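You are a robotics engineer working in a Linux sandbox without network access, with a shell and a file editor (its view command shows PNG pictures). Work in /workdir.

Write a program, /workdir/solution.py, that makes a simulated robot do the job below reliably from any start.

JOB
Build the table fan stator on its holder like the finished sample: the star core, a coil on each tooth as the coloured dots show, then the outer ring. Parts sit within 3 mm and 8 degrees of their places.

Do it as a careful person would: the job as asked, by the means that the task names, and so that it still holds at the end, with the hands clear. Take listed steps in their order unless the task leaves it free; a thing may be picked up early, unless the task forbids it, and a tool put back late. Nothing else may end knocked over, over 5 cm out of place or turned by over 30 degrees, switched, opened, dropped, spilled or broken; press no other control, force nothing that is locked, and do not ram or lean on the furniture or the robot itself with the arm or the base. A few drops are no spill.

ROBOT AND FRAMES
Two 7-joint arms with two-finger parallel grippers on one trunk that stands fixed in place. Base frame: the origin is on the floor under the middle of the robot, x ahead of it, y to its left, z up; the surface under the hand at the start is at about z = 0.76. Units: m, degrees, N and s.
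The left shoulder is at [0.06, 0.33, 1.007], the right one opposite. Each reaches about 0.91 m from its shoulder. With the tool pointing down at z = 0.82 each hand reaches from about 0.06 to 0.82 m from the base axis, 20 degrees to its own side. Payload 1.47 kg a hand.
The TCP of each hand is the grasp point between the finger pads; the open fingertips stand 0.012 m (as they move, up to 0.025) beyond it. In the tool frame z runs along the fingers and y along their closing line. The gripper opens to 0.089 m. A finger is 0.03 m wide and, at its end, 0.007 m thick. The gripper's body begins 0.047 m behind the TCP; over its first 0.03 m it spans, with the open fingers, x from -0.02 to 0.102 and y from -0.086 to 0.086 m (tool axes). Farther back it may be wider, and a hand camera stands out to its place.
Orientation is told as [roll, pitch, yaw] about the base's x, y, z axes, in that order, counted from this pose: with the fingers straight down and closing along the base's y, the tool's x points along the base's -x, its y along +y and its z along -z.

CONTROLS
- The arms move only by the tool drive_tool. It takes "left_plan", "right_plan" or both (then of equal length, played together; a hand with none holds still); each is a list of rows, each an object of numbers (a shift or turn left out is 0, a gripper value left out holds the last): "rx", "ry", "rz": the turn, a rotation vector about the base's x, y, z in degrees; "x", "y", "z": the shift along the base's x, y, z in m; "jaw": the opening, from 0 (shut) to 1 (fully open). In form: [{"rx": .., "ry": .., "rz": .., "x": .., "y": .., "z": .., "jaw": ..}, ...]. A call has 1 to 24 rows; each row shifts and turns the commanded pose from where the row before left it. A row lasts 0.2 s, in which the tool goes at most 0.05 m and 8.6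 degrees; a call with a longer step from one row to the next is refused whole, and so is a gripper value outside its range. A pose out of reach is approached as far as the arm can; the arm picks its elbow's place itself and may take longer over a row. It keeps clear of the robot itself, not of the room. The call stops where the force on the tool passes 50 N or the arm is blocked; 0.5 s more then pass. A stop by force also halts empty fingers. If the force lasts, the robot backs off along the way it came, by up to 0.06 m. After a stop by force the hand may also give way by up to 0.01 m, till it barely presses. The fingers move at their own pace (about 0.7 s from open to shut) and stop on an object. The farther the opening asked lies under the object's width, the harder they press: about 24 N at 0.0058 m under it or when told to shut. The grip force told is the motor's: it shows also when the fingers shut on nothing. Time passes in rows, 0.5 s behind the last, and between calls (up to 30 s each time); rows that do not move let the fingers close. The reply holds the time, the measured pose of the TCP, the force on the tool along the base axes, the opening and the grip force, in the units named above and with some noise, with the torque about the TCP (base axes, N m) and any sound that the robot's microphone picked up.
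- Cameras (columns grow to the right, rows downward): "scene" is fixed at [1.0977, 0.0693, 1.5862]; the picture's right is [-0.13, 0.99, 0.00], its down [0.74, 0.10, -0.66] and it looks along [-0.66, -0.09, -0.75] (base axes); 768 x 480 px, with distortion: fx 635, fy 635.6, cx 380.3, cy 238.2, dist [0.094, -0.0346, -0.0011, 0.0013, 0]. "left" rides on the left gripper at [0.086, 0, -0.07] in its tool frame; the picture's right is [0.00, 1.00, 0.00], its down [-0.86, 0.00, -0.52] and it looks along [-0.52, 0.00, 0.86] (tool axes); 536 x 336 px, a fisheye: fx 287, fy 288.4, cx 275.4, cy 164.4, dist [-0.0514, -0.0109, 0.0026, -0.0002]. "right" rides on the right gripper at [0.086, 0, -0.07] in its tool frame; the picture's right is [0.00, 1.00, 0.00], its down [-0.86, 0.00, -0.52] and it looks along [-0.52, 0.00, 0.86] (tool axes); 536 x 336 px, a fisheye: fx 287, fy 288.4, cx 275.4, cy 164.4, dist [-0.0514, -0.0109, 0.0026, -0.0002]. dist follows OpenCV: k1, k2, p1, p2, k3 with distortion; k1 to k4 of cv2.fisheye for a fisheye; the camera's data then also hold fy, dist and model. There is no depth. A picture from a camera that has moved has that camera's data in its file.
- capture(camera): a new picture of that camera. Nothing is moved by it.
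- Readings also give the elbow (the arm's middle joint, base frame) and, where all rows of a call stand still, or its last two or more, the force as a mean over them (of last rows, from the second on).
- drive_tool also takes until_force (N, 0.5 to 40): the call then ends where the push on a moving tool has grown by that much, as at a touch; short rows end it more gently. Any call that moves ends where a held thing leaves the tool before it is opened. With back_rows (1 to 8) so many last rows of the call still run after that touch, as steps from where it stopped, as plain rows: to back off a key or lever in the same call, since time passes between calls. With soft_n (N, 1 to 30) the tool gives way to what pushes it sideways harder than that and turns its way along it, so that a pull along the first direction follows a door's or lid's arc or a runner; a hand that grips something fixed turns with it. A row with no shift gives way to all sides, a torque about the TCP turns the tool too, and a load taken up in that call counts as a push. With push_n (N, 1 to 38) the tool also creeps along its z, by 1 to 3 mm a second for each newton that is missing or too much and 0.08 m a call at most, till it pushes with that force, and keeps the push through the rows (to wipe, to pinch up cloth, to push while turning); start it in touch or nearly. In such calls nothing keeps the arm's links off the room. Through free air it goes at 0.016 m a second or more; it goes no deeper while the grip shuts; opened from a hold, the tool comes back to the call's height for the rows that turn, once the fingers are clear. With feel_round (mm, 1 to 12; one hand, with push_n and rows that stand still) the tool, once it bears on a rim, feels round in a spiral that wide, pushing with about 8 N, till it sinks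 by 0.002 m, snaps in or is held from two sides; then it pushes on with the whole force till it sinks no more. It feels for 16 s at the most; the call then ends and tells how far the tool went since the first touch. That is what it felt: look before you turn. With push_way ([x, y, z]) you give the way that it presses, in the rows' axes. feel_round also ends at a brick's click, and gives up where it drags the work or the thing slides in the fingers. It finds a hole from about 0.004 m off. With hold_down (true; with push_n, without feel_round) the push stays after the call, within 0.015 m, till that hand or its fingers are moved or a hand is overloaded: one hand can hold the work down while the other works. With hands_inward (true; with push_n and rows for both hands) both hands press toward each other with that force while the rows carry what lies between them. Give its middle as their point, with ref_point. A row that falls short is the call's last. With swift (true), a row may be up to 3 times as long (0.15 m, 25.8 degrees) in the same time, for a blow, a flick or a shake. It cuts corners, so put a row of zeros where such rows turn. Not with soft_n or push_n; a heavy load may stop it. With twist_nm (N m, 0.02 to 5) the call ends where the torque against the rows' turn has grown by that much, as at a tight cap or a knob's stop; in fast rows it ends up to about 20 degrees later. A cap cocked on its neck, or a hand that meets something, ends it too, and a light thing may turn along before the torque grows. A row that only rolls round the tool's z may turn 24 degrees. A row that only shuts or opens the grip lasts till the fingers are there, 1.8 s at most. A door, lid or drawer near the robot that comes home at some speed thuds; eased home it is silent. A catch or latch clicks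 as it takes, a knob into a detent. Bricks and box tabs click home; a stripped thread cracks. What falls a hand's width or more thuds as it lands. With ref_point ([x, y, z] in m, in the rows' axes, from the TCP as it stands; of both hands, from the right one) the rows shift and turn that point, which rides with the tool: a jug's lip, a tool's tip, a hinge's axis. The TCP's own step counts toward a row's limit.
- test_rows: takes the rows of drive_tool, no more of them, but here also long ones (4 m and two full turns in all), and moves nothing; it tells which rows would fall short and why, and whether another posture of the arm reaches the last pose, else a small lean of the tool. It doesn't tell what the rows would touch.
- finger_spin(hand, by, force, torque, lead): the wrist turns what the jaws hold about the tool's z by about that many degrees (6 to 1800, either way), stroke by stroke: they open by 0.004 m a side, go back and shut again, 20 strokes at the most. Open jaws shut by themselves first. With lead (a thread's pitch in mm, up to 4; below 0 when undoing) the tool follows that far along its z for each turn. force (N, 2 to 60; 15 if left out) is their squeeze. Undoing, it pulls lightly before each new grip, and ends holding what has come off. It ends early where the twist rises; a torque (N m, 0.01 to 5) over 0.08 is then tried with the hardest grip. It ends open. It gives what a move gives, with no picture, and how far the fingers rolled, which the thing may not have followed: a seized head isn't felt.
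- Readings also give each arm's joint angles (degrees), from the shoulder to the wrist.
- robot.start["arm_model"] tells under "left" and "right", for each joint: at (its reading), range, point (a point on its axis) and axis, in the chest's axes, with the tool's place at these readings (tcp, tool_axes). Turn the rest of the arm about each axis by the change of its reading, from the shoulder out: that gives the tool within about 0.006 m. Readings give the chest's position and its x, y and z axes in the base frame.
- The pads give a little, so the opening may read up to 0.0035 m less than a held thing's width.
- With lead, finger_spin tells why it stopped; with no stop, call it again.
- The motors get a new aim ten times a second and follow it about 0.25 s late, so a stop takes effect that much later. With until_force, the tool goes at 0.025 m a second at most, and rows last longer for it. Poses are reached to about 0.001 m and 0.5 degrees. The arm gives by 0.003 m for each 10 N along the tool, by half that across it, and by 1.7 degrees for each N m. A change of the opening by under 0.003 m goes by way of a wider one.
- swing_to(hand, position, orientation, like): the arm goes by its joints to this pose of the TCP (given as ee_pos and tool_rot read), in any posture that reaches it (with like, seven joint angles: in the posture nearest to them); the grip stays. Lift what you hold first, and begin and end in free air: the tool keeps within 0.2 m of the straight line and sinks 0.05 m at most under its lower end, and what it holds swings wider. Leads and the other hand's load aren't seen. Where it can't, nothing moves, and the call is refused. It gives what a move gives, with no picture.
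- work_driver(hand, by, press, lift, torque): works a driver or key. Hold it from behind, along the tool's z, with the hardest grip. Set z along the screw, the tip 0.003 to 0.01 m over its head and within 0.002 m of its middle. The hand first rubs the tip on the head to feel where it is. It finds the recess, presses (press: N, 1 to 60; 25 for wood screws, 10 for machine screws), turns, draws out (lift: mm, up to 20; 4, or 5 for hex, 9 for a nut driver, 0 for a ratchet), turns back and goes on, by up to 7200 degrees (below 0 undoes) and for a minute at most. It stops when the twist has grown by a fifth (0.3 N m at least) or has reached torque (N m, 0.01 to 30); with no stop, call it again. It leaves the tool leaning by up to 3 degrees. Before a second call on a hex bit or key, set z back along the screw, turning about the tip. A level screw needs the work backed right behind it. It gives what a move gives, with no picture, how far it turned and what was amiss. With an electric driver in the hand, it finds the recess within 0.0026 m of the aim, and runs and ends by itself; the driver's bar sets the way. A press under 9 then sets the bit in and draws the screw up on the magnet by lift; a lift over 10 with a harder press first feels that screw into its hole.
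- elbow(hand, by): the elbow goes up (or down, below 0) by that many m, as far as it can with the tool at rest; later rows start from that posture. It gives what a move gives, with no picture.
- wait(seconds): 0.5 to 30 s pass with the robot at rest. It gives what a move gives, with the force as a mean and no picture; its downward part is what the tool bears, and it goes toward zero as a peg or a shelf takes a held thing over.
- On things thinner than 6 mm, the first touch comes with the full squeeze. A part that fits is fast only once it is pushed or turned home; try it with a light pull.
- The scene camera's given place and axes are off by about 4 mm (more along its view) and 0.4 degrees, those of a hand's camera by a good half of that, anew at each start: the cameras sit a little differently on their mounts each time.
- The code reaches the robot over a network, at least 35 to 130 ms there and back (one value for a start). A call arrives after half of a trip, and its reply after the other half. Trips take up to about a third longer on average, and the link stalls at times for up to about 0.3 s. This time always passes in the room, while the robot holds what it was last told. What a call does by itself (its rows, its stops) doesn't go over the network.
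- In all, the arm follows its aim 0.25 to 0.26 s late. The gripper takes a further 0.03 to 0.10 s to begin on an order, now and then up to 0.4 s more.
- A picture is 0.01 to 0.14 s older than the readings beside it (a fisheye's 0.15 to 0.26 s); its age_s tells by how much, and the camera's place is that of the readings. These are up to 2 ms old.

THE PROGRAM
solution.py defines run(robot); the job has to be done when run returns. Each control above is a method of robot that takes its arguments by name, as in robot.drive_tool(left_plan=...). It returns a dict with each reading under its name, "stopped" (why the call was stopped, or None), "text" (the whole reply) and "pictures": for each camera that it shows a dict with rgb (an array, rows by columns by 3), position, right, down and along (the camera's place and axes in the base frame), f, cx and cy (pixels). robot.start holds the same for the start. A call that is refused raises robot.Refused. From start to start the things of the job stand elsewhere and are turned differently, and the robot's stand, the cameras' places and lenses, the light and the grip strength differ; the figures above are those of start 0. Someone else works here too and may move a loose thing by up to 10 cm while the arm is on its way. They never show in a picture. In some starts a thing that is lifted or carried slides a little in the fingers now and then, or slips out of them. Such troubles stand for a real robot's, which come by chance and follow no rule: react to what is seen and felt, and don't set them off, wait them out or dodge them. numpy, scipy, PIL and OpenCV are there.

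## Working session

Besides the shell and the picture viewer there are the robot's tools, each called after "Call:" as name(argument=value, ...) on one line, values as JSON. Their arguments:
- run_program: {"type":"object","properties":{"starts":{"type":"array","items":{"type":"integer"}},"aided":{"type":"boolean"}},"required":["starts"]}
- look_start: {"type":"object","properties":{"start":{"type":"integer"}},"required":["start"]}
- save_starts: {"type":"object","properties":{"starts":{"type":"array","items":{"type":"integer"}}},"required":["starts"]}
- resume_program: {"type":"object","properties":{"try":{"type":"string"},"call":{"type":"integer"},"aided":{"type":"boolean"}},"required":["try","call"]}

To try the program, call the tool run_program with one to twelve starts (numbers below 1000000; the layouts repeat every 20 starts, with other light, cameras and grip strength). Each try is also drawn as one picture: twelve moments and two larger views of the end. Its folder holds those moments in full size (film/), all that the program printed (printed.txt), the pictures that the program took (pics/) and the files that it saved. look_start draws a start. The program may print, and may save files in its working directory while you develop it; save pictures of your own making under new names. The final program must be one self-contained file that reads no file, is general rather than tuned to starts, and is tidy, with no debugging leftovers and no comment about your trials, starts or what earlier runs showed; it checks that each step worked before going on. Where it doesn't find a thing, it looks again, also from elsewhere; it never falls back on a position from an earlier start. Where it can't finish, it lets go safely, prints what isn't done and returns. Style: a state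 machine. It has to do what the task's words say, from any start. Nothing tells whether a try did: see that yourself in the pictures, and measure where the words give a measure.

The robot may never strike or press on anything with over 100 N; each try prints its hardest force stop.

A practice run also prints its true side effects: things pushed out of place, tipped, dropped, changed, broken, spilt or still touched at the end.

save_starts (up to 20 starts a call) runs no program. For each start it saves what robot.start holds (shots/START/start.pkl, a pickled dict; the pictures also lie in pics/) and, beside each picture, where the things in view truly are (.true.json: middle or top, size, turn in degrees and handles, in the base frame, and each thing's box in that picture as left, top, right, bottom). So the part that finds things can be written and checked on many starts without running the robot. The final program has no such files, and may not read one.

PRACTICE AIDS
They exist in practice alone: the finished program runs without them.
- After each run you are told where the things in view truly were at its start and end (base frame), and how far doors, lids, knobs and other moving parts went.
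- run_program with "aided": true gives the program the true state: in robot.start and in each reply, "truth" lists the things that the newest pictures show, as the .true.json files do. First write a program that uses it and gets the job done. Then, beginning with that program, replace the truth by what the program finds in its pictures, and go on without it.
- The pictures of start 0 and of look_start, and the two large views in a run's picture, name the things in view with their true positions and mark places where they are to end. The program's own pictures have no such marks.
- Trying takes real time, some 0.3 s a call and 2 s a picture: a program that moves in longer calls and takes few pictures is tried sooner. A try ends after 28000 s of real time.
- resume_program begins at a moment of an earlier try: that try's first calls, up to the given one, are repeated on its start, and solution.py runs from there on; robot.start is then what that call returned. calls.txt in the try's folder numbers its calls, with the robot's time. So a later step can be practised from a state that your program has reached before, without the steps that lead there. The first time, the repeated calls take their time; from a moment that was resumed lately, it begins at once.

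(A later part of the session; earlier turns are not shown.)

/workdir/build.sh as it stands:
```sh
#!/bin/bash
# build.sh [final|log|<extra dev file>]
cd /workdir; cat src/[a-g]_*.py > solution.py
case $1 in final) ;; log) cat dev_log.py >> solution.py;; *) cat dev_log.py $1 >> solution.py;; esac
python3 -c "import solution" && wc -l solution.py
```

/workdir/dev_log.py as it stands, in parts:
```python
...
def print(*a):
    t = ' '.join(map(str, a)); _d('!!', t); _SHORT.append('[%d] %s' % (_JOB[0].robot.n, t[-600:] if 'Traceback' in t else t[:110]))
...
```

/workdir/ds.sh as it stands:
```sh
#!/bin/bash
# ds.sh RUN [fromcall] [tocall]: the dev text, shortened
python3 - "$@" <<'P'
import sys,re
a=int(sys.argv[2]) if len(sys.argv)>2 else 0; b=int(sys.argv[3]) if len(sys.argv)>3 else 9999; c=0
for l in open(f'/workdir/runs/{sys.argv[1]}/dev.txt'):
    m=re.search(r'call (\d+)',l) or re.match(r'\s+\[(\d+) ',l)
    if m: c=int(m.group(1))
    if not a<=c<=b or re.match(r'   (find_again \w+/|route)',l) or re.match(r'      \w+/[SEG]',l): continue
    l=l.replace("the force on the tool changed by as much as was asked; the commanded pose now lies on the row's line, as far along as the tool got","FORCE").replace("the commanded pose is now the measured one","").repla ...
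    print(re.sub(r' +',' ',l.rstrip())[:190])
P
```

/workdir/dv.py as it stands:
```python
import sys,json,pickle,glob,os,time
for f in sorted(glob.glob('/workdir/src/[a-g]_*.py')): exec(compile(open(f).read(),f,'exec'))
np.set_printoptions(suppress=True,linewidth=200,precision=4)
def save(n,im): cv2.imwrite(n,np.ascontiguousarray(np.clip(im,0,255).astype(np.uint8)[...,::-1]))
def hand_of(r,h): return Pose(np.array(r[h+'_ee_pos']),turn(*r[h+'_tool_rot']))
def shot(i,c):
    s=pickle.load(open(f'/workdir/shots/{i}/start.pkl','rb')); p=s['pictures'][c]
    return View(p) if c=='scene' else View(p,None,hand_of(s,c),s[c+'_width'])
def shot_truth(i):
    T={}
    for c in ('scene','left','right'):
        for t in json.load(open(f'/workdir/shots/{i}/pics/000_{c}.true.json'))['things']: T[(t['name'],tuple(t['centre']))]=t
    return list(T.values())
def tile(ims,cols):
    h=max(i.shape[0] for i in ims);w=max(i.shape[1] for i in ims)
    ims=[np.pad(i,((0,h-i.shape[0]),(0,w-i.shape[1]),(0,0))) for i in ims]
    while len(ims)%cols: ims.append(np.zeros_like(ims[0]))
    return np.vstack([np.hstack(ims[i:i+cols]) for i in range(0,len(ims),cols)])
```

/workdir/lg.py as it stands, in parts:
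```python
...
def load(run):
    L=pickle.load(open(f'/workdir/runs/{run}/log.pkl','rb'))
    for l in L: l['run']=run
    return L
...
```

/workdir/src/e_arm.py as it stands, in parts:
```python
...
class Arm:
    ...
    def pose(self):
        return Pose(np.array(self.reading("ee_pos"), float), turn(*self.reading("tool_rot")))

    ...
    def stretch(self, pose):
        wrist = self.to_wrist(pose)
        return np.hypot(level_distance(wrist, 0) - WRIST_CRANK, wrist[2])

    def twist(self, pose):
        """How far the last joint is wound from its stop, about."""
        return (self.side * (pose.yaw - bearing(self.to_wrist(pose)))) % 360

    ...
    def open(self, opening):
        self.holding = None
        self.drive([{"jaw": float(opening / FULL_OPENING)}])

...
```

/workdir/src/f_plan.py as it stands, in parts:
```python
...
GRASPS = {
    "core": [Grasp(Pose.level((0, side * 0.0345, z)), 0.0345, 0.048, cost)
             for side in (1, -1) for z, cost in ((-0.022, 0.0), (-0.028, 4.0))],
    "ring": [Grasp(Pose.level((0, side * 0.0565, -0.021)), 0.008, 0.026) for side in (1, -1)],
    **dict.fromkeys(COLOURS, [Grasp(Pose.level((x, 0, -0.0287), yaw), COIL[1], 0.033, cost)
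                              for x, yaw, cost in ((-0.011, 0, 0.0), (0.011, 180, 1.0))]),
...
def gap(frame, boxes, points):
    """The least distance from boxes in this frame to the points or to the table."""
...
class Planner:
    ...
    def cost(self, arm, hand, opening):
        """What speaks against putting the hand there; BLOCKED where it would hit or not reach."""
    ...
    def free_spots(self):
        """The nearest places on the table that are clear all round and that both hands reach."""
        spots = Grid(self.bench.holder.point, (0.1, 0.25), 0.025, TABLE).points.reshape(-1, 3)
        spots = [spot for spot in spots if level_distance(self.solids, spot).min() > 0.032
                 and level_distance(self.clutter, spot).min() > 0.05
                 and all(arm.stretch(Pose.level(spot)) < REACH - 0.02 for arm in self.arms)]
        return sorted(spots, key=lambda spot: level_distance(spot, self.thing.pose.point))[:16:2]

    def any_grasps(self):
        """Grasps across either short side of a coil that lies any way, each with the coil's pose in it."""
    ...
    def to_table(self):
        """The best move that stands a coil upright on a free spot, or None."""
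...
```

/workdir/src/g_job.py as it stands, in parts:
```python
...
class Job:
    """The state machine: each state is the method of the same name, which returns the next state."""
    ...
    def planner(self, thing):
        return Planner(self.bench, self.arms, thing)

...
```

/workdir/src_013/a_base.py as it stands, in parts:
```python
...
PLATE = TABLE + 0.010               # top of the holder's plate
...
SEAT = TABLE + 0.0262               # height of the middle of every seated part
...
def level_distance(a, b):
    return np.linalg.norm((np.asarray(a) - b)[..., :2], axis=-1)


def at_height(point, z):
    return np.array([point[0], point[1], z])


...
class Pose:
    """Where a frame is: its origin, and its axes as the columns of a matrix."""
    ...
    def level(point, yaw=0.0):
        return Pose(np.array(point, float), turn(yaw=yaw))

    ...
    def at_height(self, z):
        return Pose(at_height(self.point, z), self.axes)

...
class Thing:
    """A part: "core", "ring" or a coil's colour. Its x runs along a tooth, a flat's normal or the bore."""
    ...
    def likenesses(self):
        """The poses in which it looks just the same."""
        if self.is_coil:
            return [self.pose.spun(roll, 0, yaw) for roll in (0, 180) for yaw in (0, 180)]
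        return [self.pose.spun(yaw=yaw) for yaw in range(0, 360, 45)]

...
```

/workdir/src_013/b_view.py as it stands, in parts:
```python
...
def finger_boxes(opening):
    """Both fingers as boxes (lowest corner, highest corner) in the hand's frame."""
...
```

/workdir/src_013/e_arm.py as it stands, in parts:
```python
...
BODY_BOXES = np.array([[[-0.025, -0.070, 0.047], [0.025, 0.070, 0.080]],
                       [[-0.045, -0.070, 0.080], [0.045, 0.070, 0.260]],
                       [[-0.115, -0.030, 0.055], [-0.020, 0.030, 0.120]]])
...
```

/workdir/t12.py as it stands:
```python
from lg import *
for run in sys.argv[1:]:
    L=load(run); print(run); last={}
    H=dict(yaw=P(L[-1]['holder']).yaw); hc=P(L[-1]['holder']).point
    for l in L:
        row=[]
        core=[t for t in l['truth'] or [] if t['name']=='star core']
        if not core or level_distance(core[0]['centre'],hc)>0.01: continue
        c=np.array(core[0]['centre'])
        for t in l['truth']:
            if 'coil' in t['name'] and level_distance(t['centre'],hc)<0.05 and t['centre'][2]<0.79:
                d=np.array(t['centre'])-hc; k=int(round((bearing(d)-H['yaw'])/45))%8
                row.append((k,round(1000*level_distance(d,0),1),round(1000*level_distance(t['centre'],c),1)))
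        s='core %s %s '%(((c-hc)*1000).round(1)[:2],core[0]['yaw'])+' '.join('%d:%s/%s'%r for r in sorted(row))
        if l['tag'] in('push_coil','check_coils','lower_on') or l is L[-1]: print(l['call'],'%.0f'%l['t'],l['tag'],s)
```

View /workdir/runs/014_start17/pics/000_scene.png

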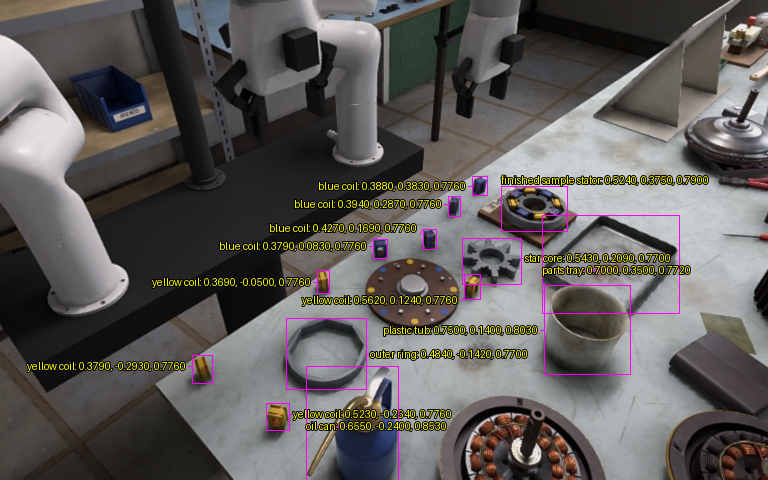

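```bash
cd /workdir && cat > t17.py <<'E'
from dv import *
KIND={'star core':'core','outer ring':'ring','blue coil':'blue','yellow coil':'yellow'}
class R:
    class Refused(Exception): pass
for i in map(int,sys.argv[1:]):
    r=R(); r.start=pickle.load(open(f'shots/{i}/start.pkl','rb')); T=shot_truth(i)
    H=at_height(np.array([t for t in T if 'sample' in t['name']][0]['centre'])-[0.034,0.325,0],PLATE)
    j=Job(r); b=j.bench; b.holder=Pose.level(H); b.sample=H+(0.034,0.325,0); b.can=H+(0.156,-0.266,0); b.colours=['blue','yellow']*4
    L=[Thing(KIND[t['name']],Pose.level(t['centre'],t['yaw'])) for t in T if t['name'] in KIND]
    c=min([t for t in L if t.is_coil],key=lambda t:level_distance(t.pose.point,b.can)); b.loose=[c]+[t for t in L if t.kind=='ring']; b.core=b.holder.at_height(SEAT)
    print(i,'coil-can',((c.pose.point-b.can)*1000).round(),'yaw',c.pose.yaw,'ring',((b.loose[1].pose.point-c.pose.point)*1000).round())
    p=j.planner(c); print('  spots',len(p.free_spots()))
    def show(tag,h,o):
        a=j.arms[0]; print('   %s yaw %4.0f tilt %2.0f cost %5.1f twist %3.0f stretch %.3f fingers %.3f body %.3f clutter %.3f'%(tag,h.yaw,h.tilt,p.cost(a,h,o),a.twist(h),a.stretch(h),gap(h,finger_boxes(o),p.solids),gap(h,BODY_BOXES,p.solids),gap(h,BODY_BOXES,p.clutter)))
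    for s in c.likenesses():
        if s.tilt<5: show('direct',s@GRASPS['blue'][0].held.inverse,0.033)
    for s,g in p.any_grasps():
        if g.cost<0.1: show('any %d'%(g.width*1000),s@g.held.inverse,g.opening)
    m=p.to_table(); print('  relay',m and m.cost)
E
python3 t17.py 17 8
```

```text
17 coil-can [-123.  -48.    6.] yaw -237.0 ring [-39. 122.  -6.]
  spots 8
   direct yaw -237 tilt  0 cost   9.5 twist 246 stretch 0.391 fingers 0.020 body 0.021 clutter 0.000
   direct yaw  -57 tilt  0 cost   9.8 twist  64 stretch 0.400 fingers 0.020 body 0.019 clutter 0.000
   any 16 yaw   33 tilt 22 cost 100.0 twist 329 stretch 0.304 fingers 0.011 body 0.047 clutter 0.047
   any 16 yaw   33 tilt  0 cost   7.5 twist 335 stretch 0.395 fingers 0.016 body 0.088 clutter 0.004
   any 16 yaw   33 tilt 25 cost 100.0 twist 340 stretch 0.499 fingers 0.010 body 0.000 clutter 0.000
   any 16 yaw   33 tilt 58 cost 100.0 twist 343 stretch 0.615 fingers 0.003 body 0.000 clutter 0.000
   any 16 yaw -147 tilt 22 cost 112.0 twist 159 stretch 0.487 fingers 0.011 body 0.000 clutter 0.000
   any 16 yaw -147 tilt  0 cost 112.0 twist 155 stretch 0.395 fingers 0.016 body 0.000 clutter 0.000
   any 16 yaw -147 tilt 25 cost   8.2 twist 148 stretch 0.292 fingers 0.010 body 0.071 clutter 0.000
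   any 16 yaw -147 tilt 58 cost   7.1 twist 135 stretch 0.219 fingers 0.003 body 0.033 clutter 0.033
   any 22 yaw -237 tilt 22 cost   9.8 twist 235 stretch 0.444 fingers 0.011 body 0.019 clutter 0.000
   any 22 yaw -237 tilt  0 cost   9.8 twist 245 stretch 0.395 fingers 0.017 body 0.019 clutter 0.000
   any 22 yaw -237 tilt 25 cost   8.2 twist 259 stretch 0.358 fingers 0.010 body 0.029 clutter 0.000
   any 22 yaw -237 tilt 58 cost   8.6 twist 275 stretch 0.361 fingers 0.004 body 0.013 clutter 0.015
   any 22 yaw  -57 tilt 22 cost   8.5 twist  77 stretch 0.360 fingers 0.011 body 0.027 clutter 0.000
   any 22 yaw  -57 tilt  0 cost   9.8 twist  65 stretch 0.395 fingers 0.017 body 0.019 clutter 0.000
   any 22 yaw  -57 tilt 25 cost   9.8 twist  54 stretch 0.452 fingers 0.010 body 0.019 clutter 0.000
   any 22 yaw  -57 tilt 58 cost 100.0 twist  45 stretch 0.534 fingers 0.004 body 0.023 clutter 0.000
  relay 8.099239666320198
8 coil-can [-147.  -18.    6.] yaw -178.0 ring [-32.  97.  -6.]
  spots 8
   direct yaw -178 tilt  0 cost 112.0 twist 171 stretch 0.409 fingers 0.014 body 0.004 clutter 0.000
   direct yaw    2 tilt  0 cost 100.0 twist 352 stretch 0.430 fingers 0.018 body 0.092 clutter 0.012
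   any 16 yaw -268 tilt 22 cost   7.8 twist 250 stretch 0.442 fingers 0.011 body 0.047 clutter 0.001
   any 16 yaw -268 tilt  0 cost   8.0 twist 262 stretch 0.419 fingers 0.016 body 0.088 clutter 0.000
   any 16 yaw -268 tilt 25 cost   8.0 twist 275 stretch 0.414 fingers 0.010 body 0.071 clutter 0.000
   any 16 yaw -268 tilt 58 cost  11.9 twist 288 stretch 0.446 fingers 0.001 body 0.013 clutter 0.006
   any 16 yaw  -88 tilt 22 cost   8.5 twist  94 stretch 0.413 fingers 0.011 body 0.027 clutter 0.000
   any 16 yaw  -88 tilt  0 cost   8.0 twist  82 stretch 0.419 fingers 0.016 body 0.088 clutter 0.000
   any 16 yaw  -88 tilt 25 cost   7.7 twist  69 stretch 0.446 fingers 0.010 body 0.071 clutter 0.001
   any 16 yaw  -88 tilt 58 cost   4.9 twist  58 stretch 0.505 fingers 0.003 body 0.033 clutter 0.019
   any 22 yaw -178 tilt 22 cost 112.0 twist 173 stretch 0.518 fingers 0.011 body 0.000 clutter 0.000
   any 22 yaw -178 tilt  0 cost 112.0 twist 172 stretch 0.419 fingers 0.014 body 0.000 clutter 0.000
   any 22 yaw -178 tilt 25 cost   7.5 twist 169 stretch 0.304 fingers 0.009 body 0.071 clutter 0.005
   any 22 yaw -178 tilt 58 cost  10.7 twist 164 stretch 0.210 fingers 0.004 body 0.013 clutter 0.033
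   any 22 yaw    2 tilt 22 cost 100.0 twist 350 stretch 0.317 fingers 0.009 body 0.047 clutter 0.047
   any 22 yaw    2 tilt  0 cost 100.0 twist 352 stretch 0.419 fingers 0.014 body 0.088 clutter 0.023
   any 22 yaw    2 tilt 25 cost 100.0 twist 353 stretch 0.531 fingers 0.010 body 0.017 clutter 0.000
   any 22 yaw    2 tilt 58 cost 100.0 twist 354 stretch 0.652 fingers 0.004 body 0.000 clutter 0.000
  relay 6.635931637297055
```

```bash
cd /workdir && ./build.sh log
```

```text
1743 solution.py
```

Call:
run_program(starts=[6,15,17,34], aided=true)

```text
start 6: the program ran to its end; ended at 677 s after 444 calls; force stops 0; side effects: none; picture: runs/015_start6/film.png
truly, at the start (base frame, m): star core middle [0.621, 0.256, 0.77], turned -42.0 degrees; blue coil middle [0.688, 0.036, 0.776], turned -112.0 degrees; blue coil middle [0.488, 0.412, 0.776], turned -75.0 degrees; blue coil middle [0.512, 0.235, 0.776], turned 52.0 degrees; blue coil middle [0.468, 0.263, 0.776], turned -100.0 degrees; yellow coil middle [0.512, -0.128, 0.776], turned -87.0 degrees; yellow coil middle [0.482, 0.031, 0.776], turned -130.0 degrees; yellow coil middle [0.477, 0.092, 0.776], turned -61.0 degrees; yellow coil middle [0.607, -0.165, 0.776], turned -15.0 degrees; outer ring middle [0.604, -0.06, 0.77], turned -177.0 degrees; oil can middle [0.755, -0.19, 0.853], turned 110.0 degrees; finished sample stator middle [0.624, 0.425, 0.79], turned -90.0 degrees; rewound fan stator middle [0.9, -0.05, 0.837], turned 160.0 degrees; parts tray middle [0.8, 0.4, 0.772], turned 90.0 degrees; rewound fan bottom cover middle [0.9, -0.05, 0.778], turned 160.0 degrees
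truly, at the end (base frame, m): star core middle [0.589, 0.101, 0.786], turned -45.0 degrees; blue coil middle [0.632, 0.101, 0.786], turned -180.0 degrees; blue coil middle [0.589, 0.058, 0.786], turned -90.0 degrees; blue coil middle [0.59, 0.144, 0.786], turned 90.0 degrees; blue coil middle [0.547, 0.101, 0.786], turned 180.0 degrees; yellow coil middle [0.62, 0.131, 0.786], turned -136.0 degrees; yellow coil middle [0.558, 0.07, 0.786], turned -135.0 degrees; yellow coil middle [0.559, 0.131, 0.786], turned -45.0 degrees; yellow coil middle [0.619, 0.07, 0.786], turned -46.0 degrees; outer ring middle [0.589, 0.101, 0.786], turned -180.0 degrees; finished sample stator middle [0.624, 0.425, 0.79], turned -90.0 degrees
[139] slid
[202] slid
[335] stand_coil
[444] The stator is built.
real 1150 s, cpu 37 s, robot 676 s, 444 calls, 88 looks

start 15: the program ran to its end; ended at 609 s after 414 calls; force stops 0; side effects: none; picture: runs/015_start15/film.png
truly, at the start (base frame, m): star core middle [0.615, 0.265, 0.77], turned -88.0 degrees; blue coil middle [0.481, 0.296, 0.776], turned 5.0 degrees; blue coil middle [0.48, 0.018, 0.776], turned 87.0 degrees; blue coil middle [0.505, 0.348, 0.776], turned -143.0 degrees; blue coil middle [0.484, 0.397, 0.776], turned -79.0 degrees; yellow coil middle [0.679, 0.004, 0.776], turned -138.0 degrees; yellow coil middle [0.497, -0.167, 0.776], turned 25.0 degrees; yellow coil middle [0.485, 0.065, 0.776], turned 110.0 degrees; yellow coil middle [0.692, 0.065, 0.776], turned 32.0 degrees; outer ring middle [0.609, -0.107, 0.77], turned -101.0 degrees; finished sample stator middle [0.624, 0.425, 0.79], turned -90.0 degrees
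truly, at the end (base frame, m): star core middle [0.59, 0.101, 0.786], turned -90.0 degrees; blue coil middle [0.547, 0.1, 0.786], turned 0.0 degrees; blue coil middle [0.591, 0.058, 0.786], turned 91.0 degrees; blue coil middle [0.633, 0.101, 0.786], turned -180.0 degrees; blue coil middle [0.59, 0.143, 0.786], turned -90.0 degrees; yellow coil middle [0.62, 0.131, 0.786], turned -135.0 degrees; yellow coil middle [0.56, 0.07, 0.786], turned 46.0 degrees; yellow coil middle [0.559, 0.131, 0.786], turned 135.0 degrees; yellow coil middle [0.621, 0.07, 0.786], turned 135.0 degrees; outer ring middle [0.59, 0.101, 0.786], turned -90.0 degrees; finished sample stator middle [0.624, 0.425, 0.79], turned -90.0 degrees
[159] slid
[289] stand_coil
[347] nudge_coil
[354] nudge_coil
[369] search
[414] The stator is built.
real 1028 s, cpu 35 s, robot 609 s, 414 calls, 79 looks

start 17: the program ran to its end; ended at 691 s after 457 calls; force stops 0; side effects: none; picture: runs/015_start17/film.png
truly, at the start (base frame, m): star core middle [0.543, 0.209, 0.77], turned 177.0 degrees; blue coil middle [0.394, 0.287, 0.776], turned -157.0 degrees; blue coil middle [0.379, 0.083, 0.776], turned 143.0 degrees; blue coil middle [0.427, 0.169, 0.776], turned 62.0 degrees; blue coil middle [0.388, 0.383, 0.776], turned 169.0 degrees; yellow coil middle [0.369, -0.05, 0.776], turned -121.0 degrees; yellow coil middle [0.562, 0.124, 0.776], turned -172.0 degrees; yellow coil middle [0.379, -0.293, 0.776], turned -109.0 degrees; yellow coil middle [0.523, -0.264, 0.776], turned 123.0 degrees; outer ring middle [0.484, -0.142, 0.77], turned -19.0 degrees; finished sample stator middle [0.524, 0.375, 0.79], turned -90.0 degrees; parts tray middle [0.7, 0.35, 0.772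], turned 90.0 degrees; oil can middle [0.655, -0.24, 0.853], turned 110.0 degrees; plastic tub middle [0.75, 0.14, 0.803], turned 90.0 degrees
truly, at the end (base frame, m): star core middle [0.49, 0.049, 0.786], turned -179.0 degrees; blue coil middle [0.447, 0.049, 0.786], turned -180.0 degrees; blue coil middle [0.533, 0.05, 0.786], turned -180.0 degrees; blue coil middle [0.49, 0.006, 0.786], turned 91.0 degrees; blue coil middle [0.49, 0.092, 0.786], turned 90.0 degrees; yellow coil middle [0.46, 0.018, 0.786], turned -134.0 degrees; yellow coil middle [0.52, 0.08, 0.786], turned 46.0 degrees; yellow coil middle [0.521, 0.019, 0.786], turned -45.0 degrees; yellow coil middle [0.459, 0.079, 0.786], turned 135.0 degrees; outer ring middle [0.49, 0.049, 0.786], turned 1.0 degrees; finished sample stator middle [0.524, 0.375, 0.79], turned -90.0 degrees
[140] land coil: the coil touched something before it was down on the plate
[219] carry: the part slipped out of the fingers
[343] stand_coil
[397] nudge_coil
[405] nudge_coil
[413] nudge_coil
[457] The stator is built.
real 1166 s, cpu 36 s, robot 691 s, 457 calls, 88 looks

start 34: the program ran to its end; ended at 666 s after 462 calls; force stops 0; side effects: none; picture: runs/015_start34/film.png
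truly, at the start (base frame, m): star core middle [0.687, 0.041, 0.77], turned 112.0 degrees; blue coil middle [0.556, 0.248, 0.776], turned -37.0 degrees; blue coil middle [0.517, 0.151, 0.776], turned 175.0 degrees; blue coil middle [0.512, -0.25, 0.776], turned -62.0 degrees; blue coil middle [0.547, 0.086, 0.776], turned 104.0 degrees; yellow coil middle [0.57, 0.037, 0.776], turned 49.0 degrees; yellow coil middle [0.518, -0.079, 0.776], turned -173.0 degrees; yellow coil middle [0.575, -0.207, 0.776], turned 85.0 degrees; yellow coil middle [0.56, -0.411, 0.776], turned -150.0 degrees; outer ring middle [0.647, -0.308, 0.77], turned -92.0 degrees; finished sample stator middle [0.674, 0.225, 0.79], turned -90.0 degrees
truly, at the end (base frame, m): star core middle [0.639, -0.099, 0.786], turned 90.0 degrees; blue coil middle [0.64, -0.057, 0.786], turned -90.0 degrees; blue coil middle [0.597, -0.099, 0.786], turned 180.0 degrees; blue coil middle [0.639, -0.143, 0.786], turned -90.0 degrees; blue coil middle [0.683, -0.1, 0.786], turned 180.0 degrees; yellow coil middle [0.67, -0.069, 0.786], turned -136.0 degrees; yellow coil middle [0.609, -0.069, 0.786], turned 135.0 degrees; yellow coil middle [0.669, -0.13, 0.786], turned 135.0 degrees; yellow coil middle [0.609, -0.13, 0.786], turned -135.0 degrees; outer ring middle [0.639, -0.099, 0.786], turned -91.0 degrees
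[92] slid
[238] push coil: the right arm fell short
[352] push coil: the right arm fell short
[407] nudge_coil
[415] nudge_coil
[462] The stator is built.
real 1140 s, cpu 36 s, robot 666 s, 462 calls, 85 looks
```

```bash
cd /workdir; ./ds.sh 015_start34 215 260; echo ...; ./ds.sh 015_start34 335 470; python3 t12.py 015_start34 | cut -c1-150 | uniq -f3
```

```text
 [237 drive_tool 342.2s push_coil] stopped in row 6 (right hand): FORCE [] [-0.3, 0.1, 0.3]
!! push coil: the right arm fell short
-- recover call 238 t=344
 [239 drive_tool 344.5s recover] stopped in row 1 (right hand): FORCE [] [-0.5, 0.3, 0.7]
-- examine call 242 t=348 blue/G [-61.6 1.3 28.1] yaw -180 tilt 1 <err [ 1.5 0.9 -40.9] yaw -0, tt 0>
 examine_coil blue/S [-62. 0.6 26. ] yaw -0 tilt 2 <err [ 0.1 -0.8 0. ] yaw -0, tt 0> share 0.46
-- move call 254 t=367 right blue/E [-62. 0.6 26. ] yaw -0 tilt 2 <err [ 0.1 -0.8 0. ] yaw -0, tt 0> tooth 4 cost 0.0 grasp [-11. 0. -29.] gyaw 0 pick tilt 2 cpu 0.2
 fit_coil land_coil [0.2 0. 0.2] rot [ 0. -0.1 0. ] share 0.75 across 0.3 w 0.0227 blue/S [-63.3 0.1 70.3] yaw -180 tilt 0 <err [-0.2 -0.3 -0.7] yaw 0, tt 1>
 fit_coil push_coil [0. 0.1 0. ] rot [0. 0. 0.7] share 0.68
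...
 [341 drive_tool 496.4s land_coil] stopped in row 11 (right hand): FORCE [] [0.8, -0.6, 1.6]
 [351 drive_tool 505.6s push_coil] stopped in row 6 (right hand): FORCE [] [-0.5, 0.2, 1.8]
!! push coil: the right arm fell short
-- recover call 352 t=507
 [353 drive_tool 508.5s recover] stopped in row 2 (right hand): FORCE [] [0.7, 0.2, 0.3]
-- examine call 356 t=512 blue/G [64. 2.7 28.5] yaw -0 tilt 1 <err [ 1.1 3.3 -41.5] yaw -0, tt 0>
 examine_coil blue/S [63.8 2.5 26.2] yaw -0 tilt 2 <err [-0.1 0.1 0.2] yaw -0, tt 0> share 0.48
-- move call 368 t=529 right blue/E [63.8 2.5 26.2] yaw -0 tilt 2 <err [-0.1 0.1 0.2] yaw -0, tt 0> tooth 0 cost 2.5 grasp [ 11. 0. -29.] gyaw -180 pick tilt 2 cpu 0.0
 fit_coil land_coil [-1.7 0. 0.9] rot [ 0. -0.4 0. ] share 0.73 across 0.5 w 0.0230 blue/S [63.4 -0. 71. ] yaw 0 tilt 0 <err [0.5 0.6 0. ] yaw 0, tt 2>
 fit_coil push_coil [ 0. -0.1 0. ] rot [0. 0. 0.] share 0.72
-- check_coils call 394 t=560
 fit_coil check_coils [ 0.1 -0.3 0. ] rot [0. 0. 0.1] share 0.60
 fit_coil check_coils [ 0.8 -0. 0. ] rot [ 0. 0. -0.2] share 0.64
 fit_coil check_coils [-0.4 0.8 0. ] rot [ 0. 0. -0.5] share 0.50
 fit_coil check_coils [2.9 1.2 0. ] rot [ 0. 0. -0.1] share 0.63
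 fit_coil check_coils [0.8 0.8 0. ] rot [0. 0. 0.2] share 0.55
 fit_coil check_coils [1.6 0.6 0. ] rot [ 0. 0. -0.] share 0.72
 fit_coil check_coils [ 1.7 -0. 0. ] rot [0. 0. 0.2] share 0.66
 fit_coil check_coils [ 2.5 -0.6 0. ] rot [0. 0. 1.1] share 0.75
-- nudge_coil call 407 t=580 yellow/E [-32.8 31.1 26.2] yaw -225 tilt 0 <err [ 0.3 -0.3 0.2] yaw -0, tt 0>
 [411 drive_tool 593.9s nudge_coil] stopped in row 9 (right hand): FORCE [] [-0.4, 1.3, 0.4]
 fit_coil nudge_coil [-0.5 0.9 0. ] rot [0. 0. 1.] share 0.68
-- nudge_coil call 415 t=597 yellow/E [ 31.3 -32.1 26.2] yaw -44 tilt 0 <err [0.4 0.5 0.2] yaw 1, tt 0>
 [419 drive_tool 607.9s nudge_coil] stopped in row 8 (right hand): FORCE [] [0.4, 0.2, 0.8]
 fit_coil nudge_coil [-0.2 -0.7 0. ] rot [ 0. 0. -0.2] share 0.80
-- move call 423 t=611 right ring/S [ 7. -209.2 10. ] yaw 44 tilt 0 <err [ 0.1 -0.6 0. ] yaw 1, tt 0> tooth None cost 1.5 grasp [ 0. 56. -21.] gyaw 0 pick tilt 0 cpu 0.1
-- lower_on call 436 t=628
 fit_outline [ 1.1 -0.1 -2.1] rot [-1.1 0. -0.1] share 0.73 w 0.0079 ring/S [-1.1 -1.1 61.6] yaw -135 tilt 1 <err [-0. 0.5 -0.4] yaw -0, tt 1>
 measure_grip SLID
 fit_outline [-0.2 0.1 -0. ] rot [-0.1 -0.1 -0.6] share 0.82 w 0.0079 ring/S [-0. -0.1 63.4] yaw -136 tilt 0 <err [0.1 0.5 0.4] yaw -1, tt 0>
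-- examine call 447 t=638 ring/G [-0.2 -0.1 46.4] yaw -135 tilt 0 <err [ -0.1 0.5 -16.6] yaw -0, tt 0>
 examine_outline ring/S [-0.9 0.5 26.7] yaw 44 tilt 1 <err [0.2 0.1 0.7] yaw -0, tt 0> share 0.70
 fit_coil examine [ 0.5 -0.1 0. ] rot [ 0. 0. -0.5] share 0.64
 fit_coil examine [0.5 0.7 0. ] rot [ 0. 0. -1.1] share 0.67
 fit_coil examine [0.5 0.2 0. ] rot [ 0. 0. -0.9] share 0.53
 fit_coil examine [1.2 0.6 0. ] rot [0. 0. 0.] share 0.62
 fit_coil examine [ 1.4 -0.2 0. ] rot [ 0. 0. -0.9] share 0.60
 fit_coil examine [ 1.6 -0.4 0. ] rot [0. 0. 0.1] share 0.72
 fit_coil examine [ 1.6 -0.7 0. ] rot [0. 0. 0.4] share 0.67
 fit_coil examine [-0.2 -0.8 0. ] rot [ 0. 0. -0.3] share 0.75
-- finish call 460 t=658
!! The stator is built.
015_start34
57 103 lower_on core [0.9 0.4] 91.0 
60 105 lower_on core [-1.1 -0.6] 90.0 
136 213 push_coil core [ 0.9 -0.6] 90.0 3:41.4/42.4
160 249 push_coil core [-0.1  0.4] 90.0 3:42.8/42.4 6:42.6/43.0
186 279 push_coil core [-0.1  0.4] 89.0 3:42.8/42.4 6:42.6/43.0 7:42.1/42.4
211 312 push_coil core [-0.1  0.4] 90.0 3:42.8/42.4 5:42.9/43.1 6:42.6/43.0 7:42.1/42.4
276 395 push_coil core [-0.1  0.4] 90.0 3:42.8/42.4 4:42.1/42.0 5:42.2/42.4 6:42.6/43.0 7:42.8/43.1
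300 430 push_coil core [-0.1 -1.6] 91.0 2:41.4/43.0 3:44.9/46.0 4:43.1/43.0 5:43.6/42.4 6:43.6/42.0 7:43.5/42.4
323 468 push_coil core [-0.1 -0.6] 91.0 1:41.9/42.4 2:41.4/42.0 3:44.9/45.3 4:43.1/43.0 5:43.6/43.1 6:43.6/43.0 7:43.5/43.1
394 560 push_coil core [-0.1 -0.6] 90.0 0:41.9/42.0 1:42.6/43.1 2:41.4/42.0 3:45.6/46.0 4:43.1/43.0 5:43.6/43.1 6:43.6/43.0 7:44.9/44.6
439 630 lower_on core [-1.1  0.4] 90.0 0:42.9/44.0 1:42.6/43.1 2:42.4/42.0 3:43.5/42.4 4:43.1/42.0 5:43.6/43.1 6:43.6/44.0 7:42.1/43.1
```

```bash
cd /workdir && ./ds.sh 015_start17 120 160; echo ...; ./ds.sh 015_start17 205 260;  echo ...; ./ds.sh 015_start17 380 470; python3 t12.py 015_start17 | cut -c1-150 | uniq -f3
```

```text
-- move call 120 t=190 left blue/S [-62.7 118.3 16.3] yaw 60 tilt 0 <err [ 0.2 -0.4 0.3] yaw -2, tt 0> tooth 6 cost 0.7 grasp [-11. 0. -29.] gyaw 0 pick tilt 0 cpu 0.5
 fit_coil land_coil [-0.6 -0. -0.4] rot [-0. -0.1 0. ] share 0.78 across 0.7 w 0.0230 blue/S [ 1.2 -63.2 70.9] yaw -90 tilt 0 <err [0.1 0.1 0.9] yaw -1, tt 0>
 [139 drive_tool 218.7s land_coil] stopped in row 11 (left hand): FORCE [] [-0.5, -0.4, 1.4]
 [140 drive_tool 220.2s land_coil] stopped in row 4 (left hand): FORCE [] [0.2, 0.2, 0.1]
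!! land coil: the coil touched something before it was down on the plate
-- recover call 140 t=220
-- examine call 143 t=224 blue/G [ 1. -63.3 30.8] yaw -89 tilt 0 <err [ -0.1 -0. -39.2] yaw 0, tt 0>
 examine_coil blue/S [ 1. -63.8 26.4] yaw -269 tilt 0 <err [-0.1 0.4 0.4] yaw -0, tt 0> share 0.53
-- move call 155 t=240 left blue/E [ 1. -63.8 26.4] yaw -269 tilt 0 <err [-0.1 0.4 0.4] yaw -0, tt 0> tooth 6 cost 0.0 grasp [-11. 0. -29.] gyaw 0 pick tilt 0 cpu 0.4
 fit_coil land_coil [-0.7 -0. 0.6] rot [-0. 1. 0.] share 0.79 across 0.2 w 0.0229 blue/S [ -0.1 -63.6 69.9] yaw -90 tilt 0 <err [-0.2 -0.3 -0.1] yaw -1, tt 0>
 fit_coil push_coil [-0.2 0.4 0. ] rot [0. 0. 0.1] share 0.70
...
-- move call 205 t=308 left blue/S [-101.5 331.7 16.3] yaw -191 tilt 0 <err [ 0.4 -1.1 0.3] yaw -0, tt 0> tooth 2 cost 1.0 grasp [-11. 0. -29.] gyaw 0 pick tilt 0 cpu 0.2
 [219 drive_tool 327.4s carry] stopped in row 14 (left hand): the held thing left the tool; ['stopped in row 14 (left hand): the held thing left the tool; '] [0.3, -1.4, -0.6]
!! carry: the part slipped out of the fingers
-- recover call 219 t=327
-- examine call 221 t=330 blue/G [-33.4 150.4 32. ] yaw -257 tilt 0 <err [ 77.5 117.7 16. ] yaw -40, tt 0>
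 examine_coil blue/S [-48.5 188.1 15.7] yaw -233 tilt 1 <err [-0.6 0.3 -0.3] yaw 0, tt 0> share 0.40
-- move call 233 t=349 left blue/E [-48.5 188.1 15.7] yaw -233 tilt 1 <err [-0.6 0.3 -0.3] yaw 0, tt 0> tooth 2 cost 0.5 grasp [-11. 0. -29.] gyaw 0 pick tilt 1 cpu 0.2
 fit_coil land_coil [ 0.1 0. -0.1] rot [0. 0.1 0. ] share 0.72 across 0.0 w 0.0226 blue/S [-0.4 62.8 71.3] yaw -269 tilt 0 <err [ 0.5 0. -0.7] yaw 1, tt 1>
 fit_coil push_coil [-0.5 -1.7 0. ] rot [ 0. 0. -1.2] share 0.54
-- move call 259 t=384 right blue/S [-109.1 34.6 16.3] yaw -216 tilt 0 <err [1.8 1.9 0.3] yaw 1, tt 0> tooth 0 cost 1.1 grasp [-11. 0. -29.] gyaw 0 pick tilt 0 cpu 0.1
 fit_coil land_coil [ 0.5 0. -0.5] rot [ 0. -0.5 -0. ] share 0.74 across 0.1 w 0.0231 blue/S [63.1 1. 71.3] yaw 0 tilt 0 <err [-0. 0.3 0.3] yaw -0, tt 0>
 fit_coil push_coil [ 0.5 -0.1 0. ] rot [0. 0. 0.2] share 0.72
...
-- check_coils call 384 t=570
 fit_coil check_coils [ 0.8 -1. 0. ] rot [ 0. 0. -0.7] share 0.60
 fit_coil check_coils [ 2.2 -0.7 0. ] rot [ 0. 0. -0.6] share 0.66
 fit_coil check_coils [ 2.8 -0.6 0. ] rot [ 0. 0. -0.] share 0.53
 fit_coil check_coils [-0.6 0.7 0. ] rot [0. 0. 0.4] share 0.64
 fit_coil check_coils [3.1 1.7 0. ] rot [0. 0. 0.5] share 0.57
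 fit_coil check_coils [1.5 0.9 0. ] rot [0. 0. 0.2] share 0.73
 fit_coil check_coils [1.6 0.4 0. ] rot [ 0. 0. -0.2] share 0.68
 fit_coil check_coils [1.5 0.1 0. ] rot [0. 0. 0.1] share 0.74
-- nudge_coil call 397 t=590 yellow/E [31.5 31.3 26.2] yaw 45 tilt 0 <err [-0.6 -0.4 0.2] yaw 0, tt 0>
 [401 drive_tool 603.3s nudge_coil] stopped in row 8 (right hand): FORCE [] [1.6, 0.8, -0.6]
 fit_coil nudge_coil [-0.7 1.5 0. ] rot [ 0. 0. -1.4] share 0.79
-- nudge_coil call 405 t=606 blue/E [ 0. 45.1 26.2] yaw -269 tilt 0 <err [-0.1 0.4 0.2] yaw 1, tt 0>
 [409 drive_tool 617.0s nudge_coil] stopped in row 9 (right hand): FORCE [] [-0.5, 1.3, -0.1]
 fit_coil nudge_coil [-0.6 -0.1 0. ] rot [0. 0. 0.2] share 0.64
-- nudge_coil call 413 t=620 blue/E [-45.4 -2.2 26.2] yaw -179 tilt 0 <err [ 0.5 -1. 0.2] yaw 0, tt 0>
 [418 drive_tool 634.5s nudge_coil] stopped in row 9 (right hand): FORCE [] [-0.4, -0.2, 0.5]
 fit_coil nudge_coil [-0.7 -0.7 0. ] rot [ 0. 0. -0.5] share 0.74
-- move call 422 t=638 right ring/S [ -6.4 -192.3 10. ] yaw 26 tilt 0 <err [-0.6 -0.1 0. ] yaw -0, tt 0> tooth None cost 1.4 grasp [ 0. 56. -21.] gyaw 0 pick tilt 0 cpu 0.1
-- lower_on call 435 t=656
 fit_outline [ 0.8 -0. 0.3] rot [-0.9 -0.5 0.2] share 0.87 w 0.0080 ring/S [ 0.7 -1.2 64.8] yaw -45 tilt 1 <err [-0.4 0. 0.8] yaw 0, tt 1>
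-- examine call 442 t=663 ring/G [-0.2 -0.3 45.9] yaw -44 tilt 0 <err [ -1.3 1. -18.1] yaw 1, tt 1>
 examine_outline ring/S [ 0.1 -0.7 27. ] yaw -1 tilt 0 <err [0. 0.5 1. ] yaw -2, tt 0> share 0.75
 fit_coil examine [ 0.8 -0.6 0. ] rot [ 0. 0. -0.3] share 0.66
 fit_coil examine [ 0.1 -0.1 0. ] rot [0. 0. 0.6] share 0.67
 fit_coil examine [-0.3 -0.4 0. ] rot [ 0. 0. -0.] share 0.59
 fit_coil examine [-0.1 0.1 0. ] rot [ 0. 0. -0.3] share 0.63
 fit_coil examine [0.6 0.5 0. ] rot [0. 0. 0.1] share 0.62
 fit_coil examine [1.5 0.7 0. ] rot [ 0. 0. -0.1] share 0.74
 fit_coil examine [1.4 0.1 0. ] rot [0. 0. 0.3] share 0.70
 fit_coil examine [ 1.3 -0.4 0. ] rot [0. 0. 0.2] share 0.74
-- finish call 455 t=682
!! The stator is built.
015_start17
55 100 lower_on core [-0.9 -0.2] -179.0 
95 156 push_coil core [ 1.1 -0.2] -180.0 5:41.8/42.4
120 190 push_coil core [ 0.1 -1.2] -180.0 1:41.6/42.4 5:43.2/42.4
181 277 push_coil core [0.1 0.8] -179.0 1:43.0/42.4 5:43.2/43.8 6:42.2/43.0
205 308 push_coil core [ 0.1 -0.2] -179.0 1:43.0/43.1 4:42.9/43.0 5:43.2/43.1 6:43.2/43.0
259 384 push_coil core [ 1.1 -1.2] 179.0 1:44.5/44.6 2:41.8/43.0 4:42.9/44.0 5:43.9/43.9 6:44.2/43.0
285 424 push_coil core [ 0.1 -0.2] -179.0 0:43.1/43.0 1:45.2/45.3 2:42.8/43.0 4:42.9/43.0 5:43.9/43.8 6:43.2/43.0
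309 456 push_coil core [0.1 0.8] -180.0 0:43.1/43.0 1:45.2/44.6 2:42.8/42.0 4:42.9/43.0 5:43.9/44.6 6:43.2/44.0 7:42.0/42.4
384 570 push_coil core [ 0.1 -1.2] -179.0 0:43.1/43.0 1:45.2/46.0 2:44.8/46.0 3:41.5/42.4 4:44.9/45.0 5:44.0/43.1 6:44.2/43.0 7:43.4/42.4
438 658 lower_on core [ 0.1 -1.2] -180.0 0:43.1/43.0 1:42.3/43.1 2:41.8/43.0 3:42.2/43.1 4:41.9/42.0 5:44.0/43.1 6:44.2/43.0 7:44.1/43.1
455 682 examine core [ 0.1 -1.2] -179.0 0:43.1/43.0 1:42.3/43.1 2:41.8/43.0 3:42.2/43.1 4:42.9/43.0 5:44.0/43.1 6:44.2/43.0 7:44.1/43.1
```

```bash
cd /workdir && sed -n 370,386p runs/015_start17/calls.txt; ./ds.sh 015_start17 355 384; sed -n 228,240p runs/015_start34/calls.txt; ./ds.sh 015_start34 205 238; ./ds.sh 015_start34 320 341
```

```text
370 551.2 s drive_tool
371 552.4 s drive_tool
372 556.3 s drive_tool
373 557.1 s drive_tool
374 558.3 s wait
375 558.4 s capture
376 561.4 s drive_tool
377 562.2 s drive_tool
378 563.1 s drive_tool
379 566.3 s drive_tool
380 567.1 s drive_tool
381 568.2 s drive_tool
382 569.4 s drive_tool
383 570.5 s wait
384 570.7 s capture
385 571.8 s drive_tool
386 574.6 s drive_tool
-- move call 360 t=536 right yellow/E [-100. -224.3 15.6] yaw -181 tilt 2 <err [-0.1 -0.1 -0.4] yaw -1, tt 0> tooth 3 cost 1.0 grasp [-11. 0. -29.] gyaw 0 pick tilt 2 cpu 0.0
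 fit_coil land_coil [ 1.2 -0. -0.6] rot [-0. -0.5 0. ] share 0.73 across 0.6 w 0.0232 yellow/S [-45.2 43.6 70. ] yaw -224 tilt 0 <err [-0.3 -0.2 -1. ] yaw -0, tt 2>
 fit_coil push_coil [-0.1 1. 0. ] rot [ 0. 0. -0.2] share 0.69
-- check_coils call 384 t=570
 fit_coil check_coils [ 0.8 -1. 0. ] rot [ 0. 0. -0.7] share 0.60
 fit_coil check_coils [ 2.2 -0.7 0. ] rot [ 0. 0. -0.6] share 0.66
 fit_coil check_coils [ 2.8 -0.6 0. ] rot [ 0. 0. -0.] share 0.53
 fit_coil check_coils [-0.6 0.7 0. ] rot [0. 0. 0.4] share 0.64
 fit_coil check_coils [3.1 1.7 0. ] rot [0. 0. 0.5] share 0.57
 fit_coil check_coils [1.5 0.9 0. ] rot [0. 0. 0.2] share 0.73
 fit_coil check_coils [1.6 0.4 0. ] rot [ 0. 0. -0.2] share 0.68
 fit_coil check_coils [1.5 0.1 0. ] rot [0. 0. 0.1] share 0.74
228 334.2 s drive_tool
229 334.9 s drive_tool
230 335.7 s drive_tool
231 336.5 s drive_tool
232 337.3 s drive_tool
233 338.0 s drive_tool
234 338.8 s drive_tool
235 339.6 s drive_tool
236 340.3 s drive_tool
237 342.2 s drive_tool
238 343.5 s drive_tool
239 344.5 s drive_tool
240 345.5 s drive_tool
-- move call 211 t=312 right blue/S [-124. 249.5 16.3] yaw -4 tilt 0 <err [-0.9 -0.9 0.3] yaw 1, tt 0> tooth 4 cost 1.0 grasp [-11. 0. -29.] gyaw 0 pick tilt 0 cpu 0.2
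 fit_coil land_coil [-0.1 0. -0.5] rot [-0. -1.5 0. ] share 0.77 across 0.4 w 0.0230 blue/S [-62.9 -0. 70.6] yaw -180 tilt 0 <err [ 0.2 -0.4 1.6] yaw -0, tt 0>
 [237 drive_tool 342.2s push_coil] stopped in row 6 (right hand): FORCE [] [-0.3, 0.1, 0.3]
!! push coil: the right arm fell short
-- recover call 238 t=344
-- move call 323 t=468 right blue/S [-93.6 184.9 16.3] yaw -256 tilt 0 <err [-0.5 -0.5 0.3] yaw -0, tt 0> tooth 0 cost 2.7 grasp [-11. 0. -29.] gyaw 0 pick tilt 0 cpu 0.0
 fit_coil land_coil [ 1.4 -0. -1.6] rot [0. 0.3 0. ] share 0.76 across 0.1 w 0.0225 blue/S [63.2 -0.4 70.2] yaw -0 tilt 0 <err [0.3 0.2 0.2] yaw -0, tt 0>
 [341 drive_tool 496.4s land_coil] stopped in row 11 (right hand): FORCE [] [0.8, -0.6, 1.6]
```

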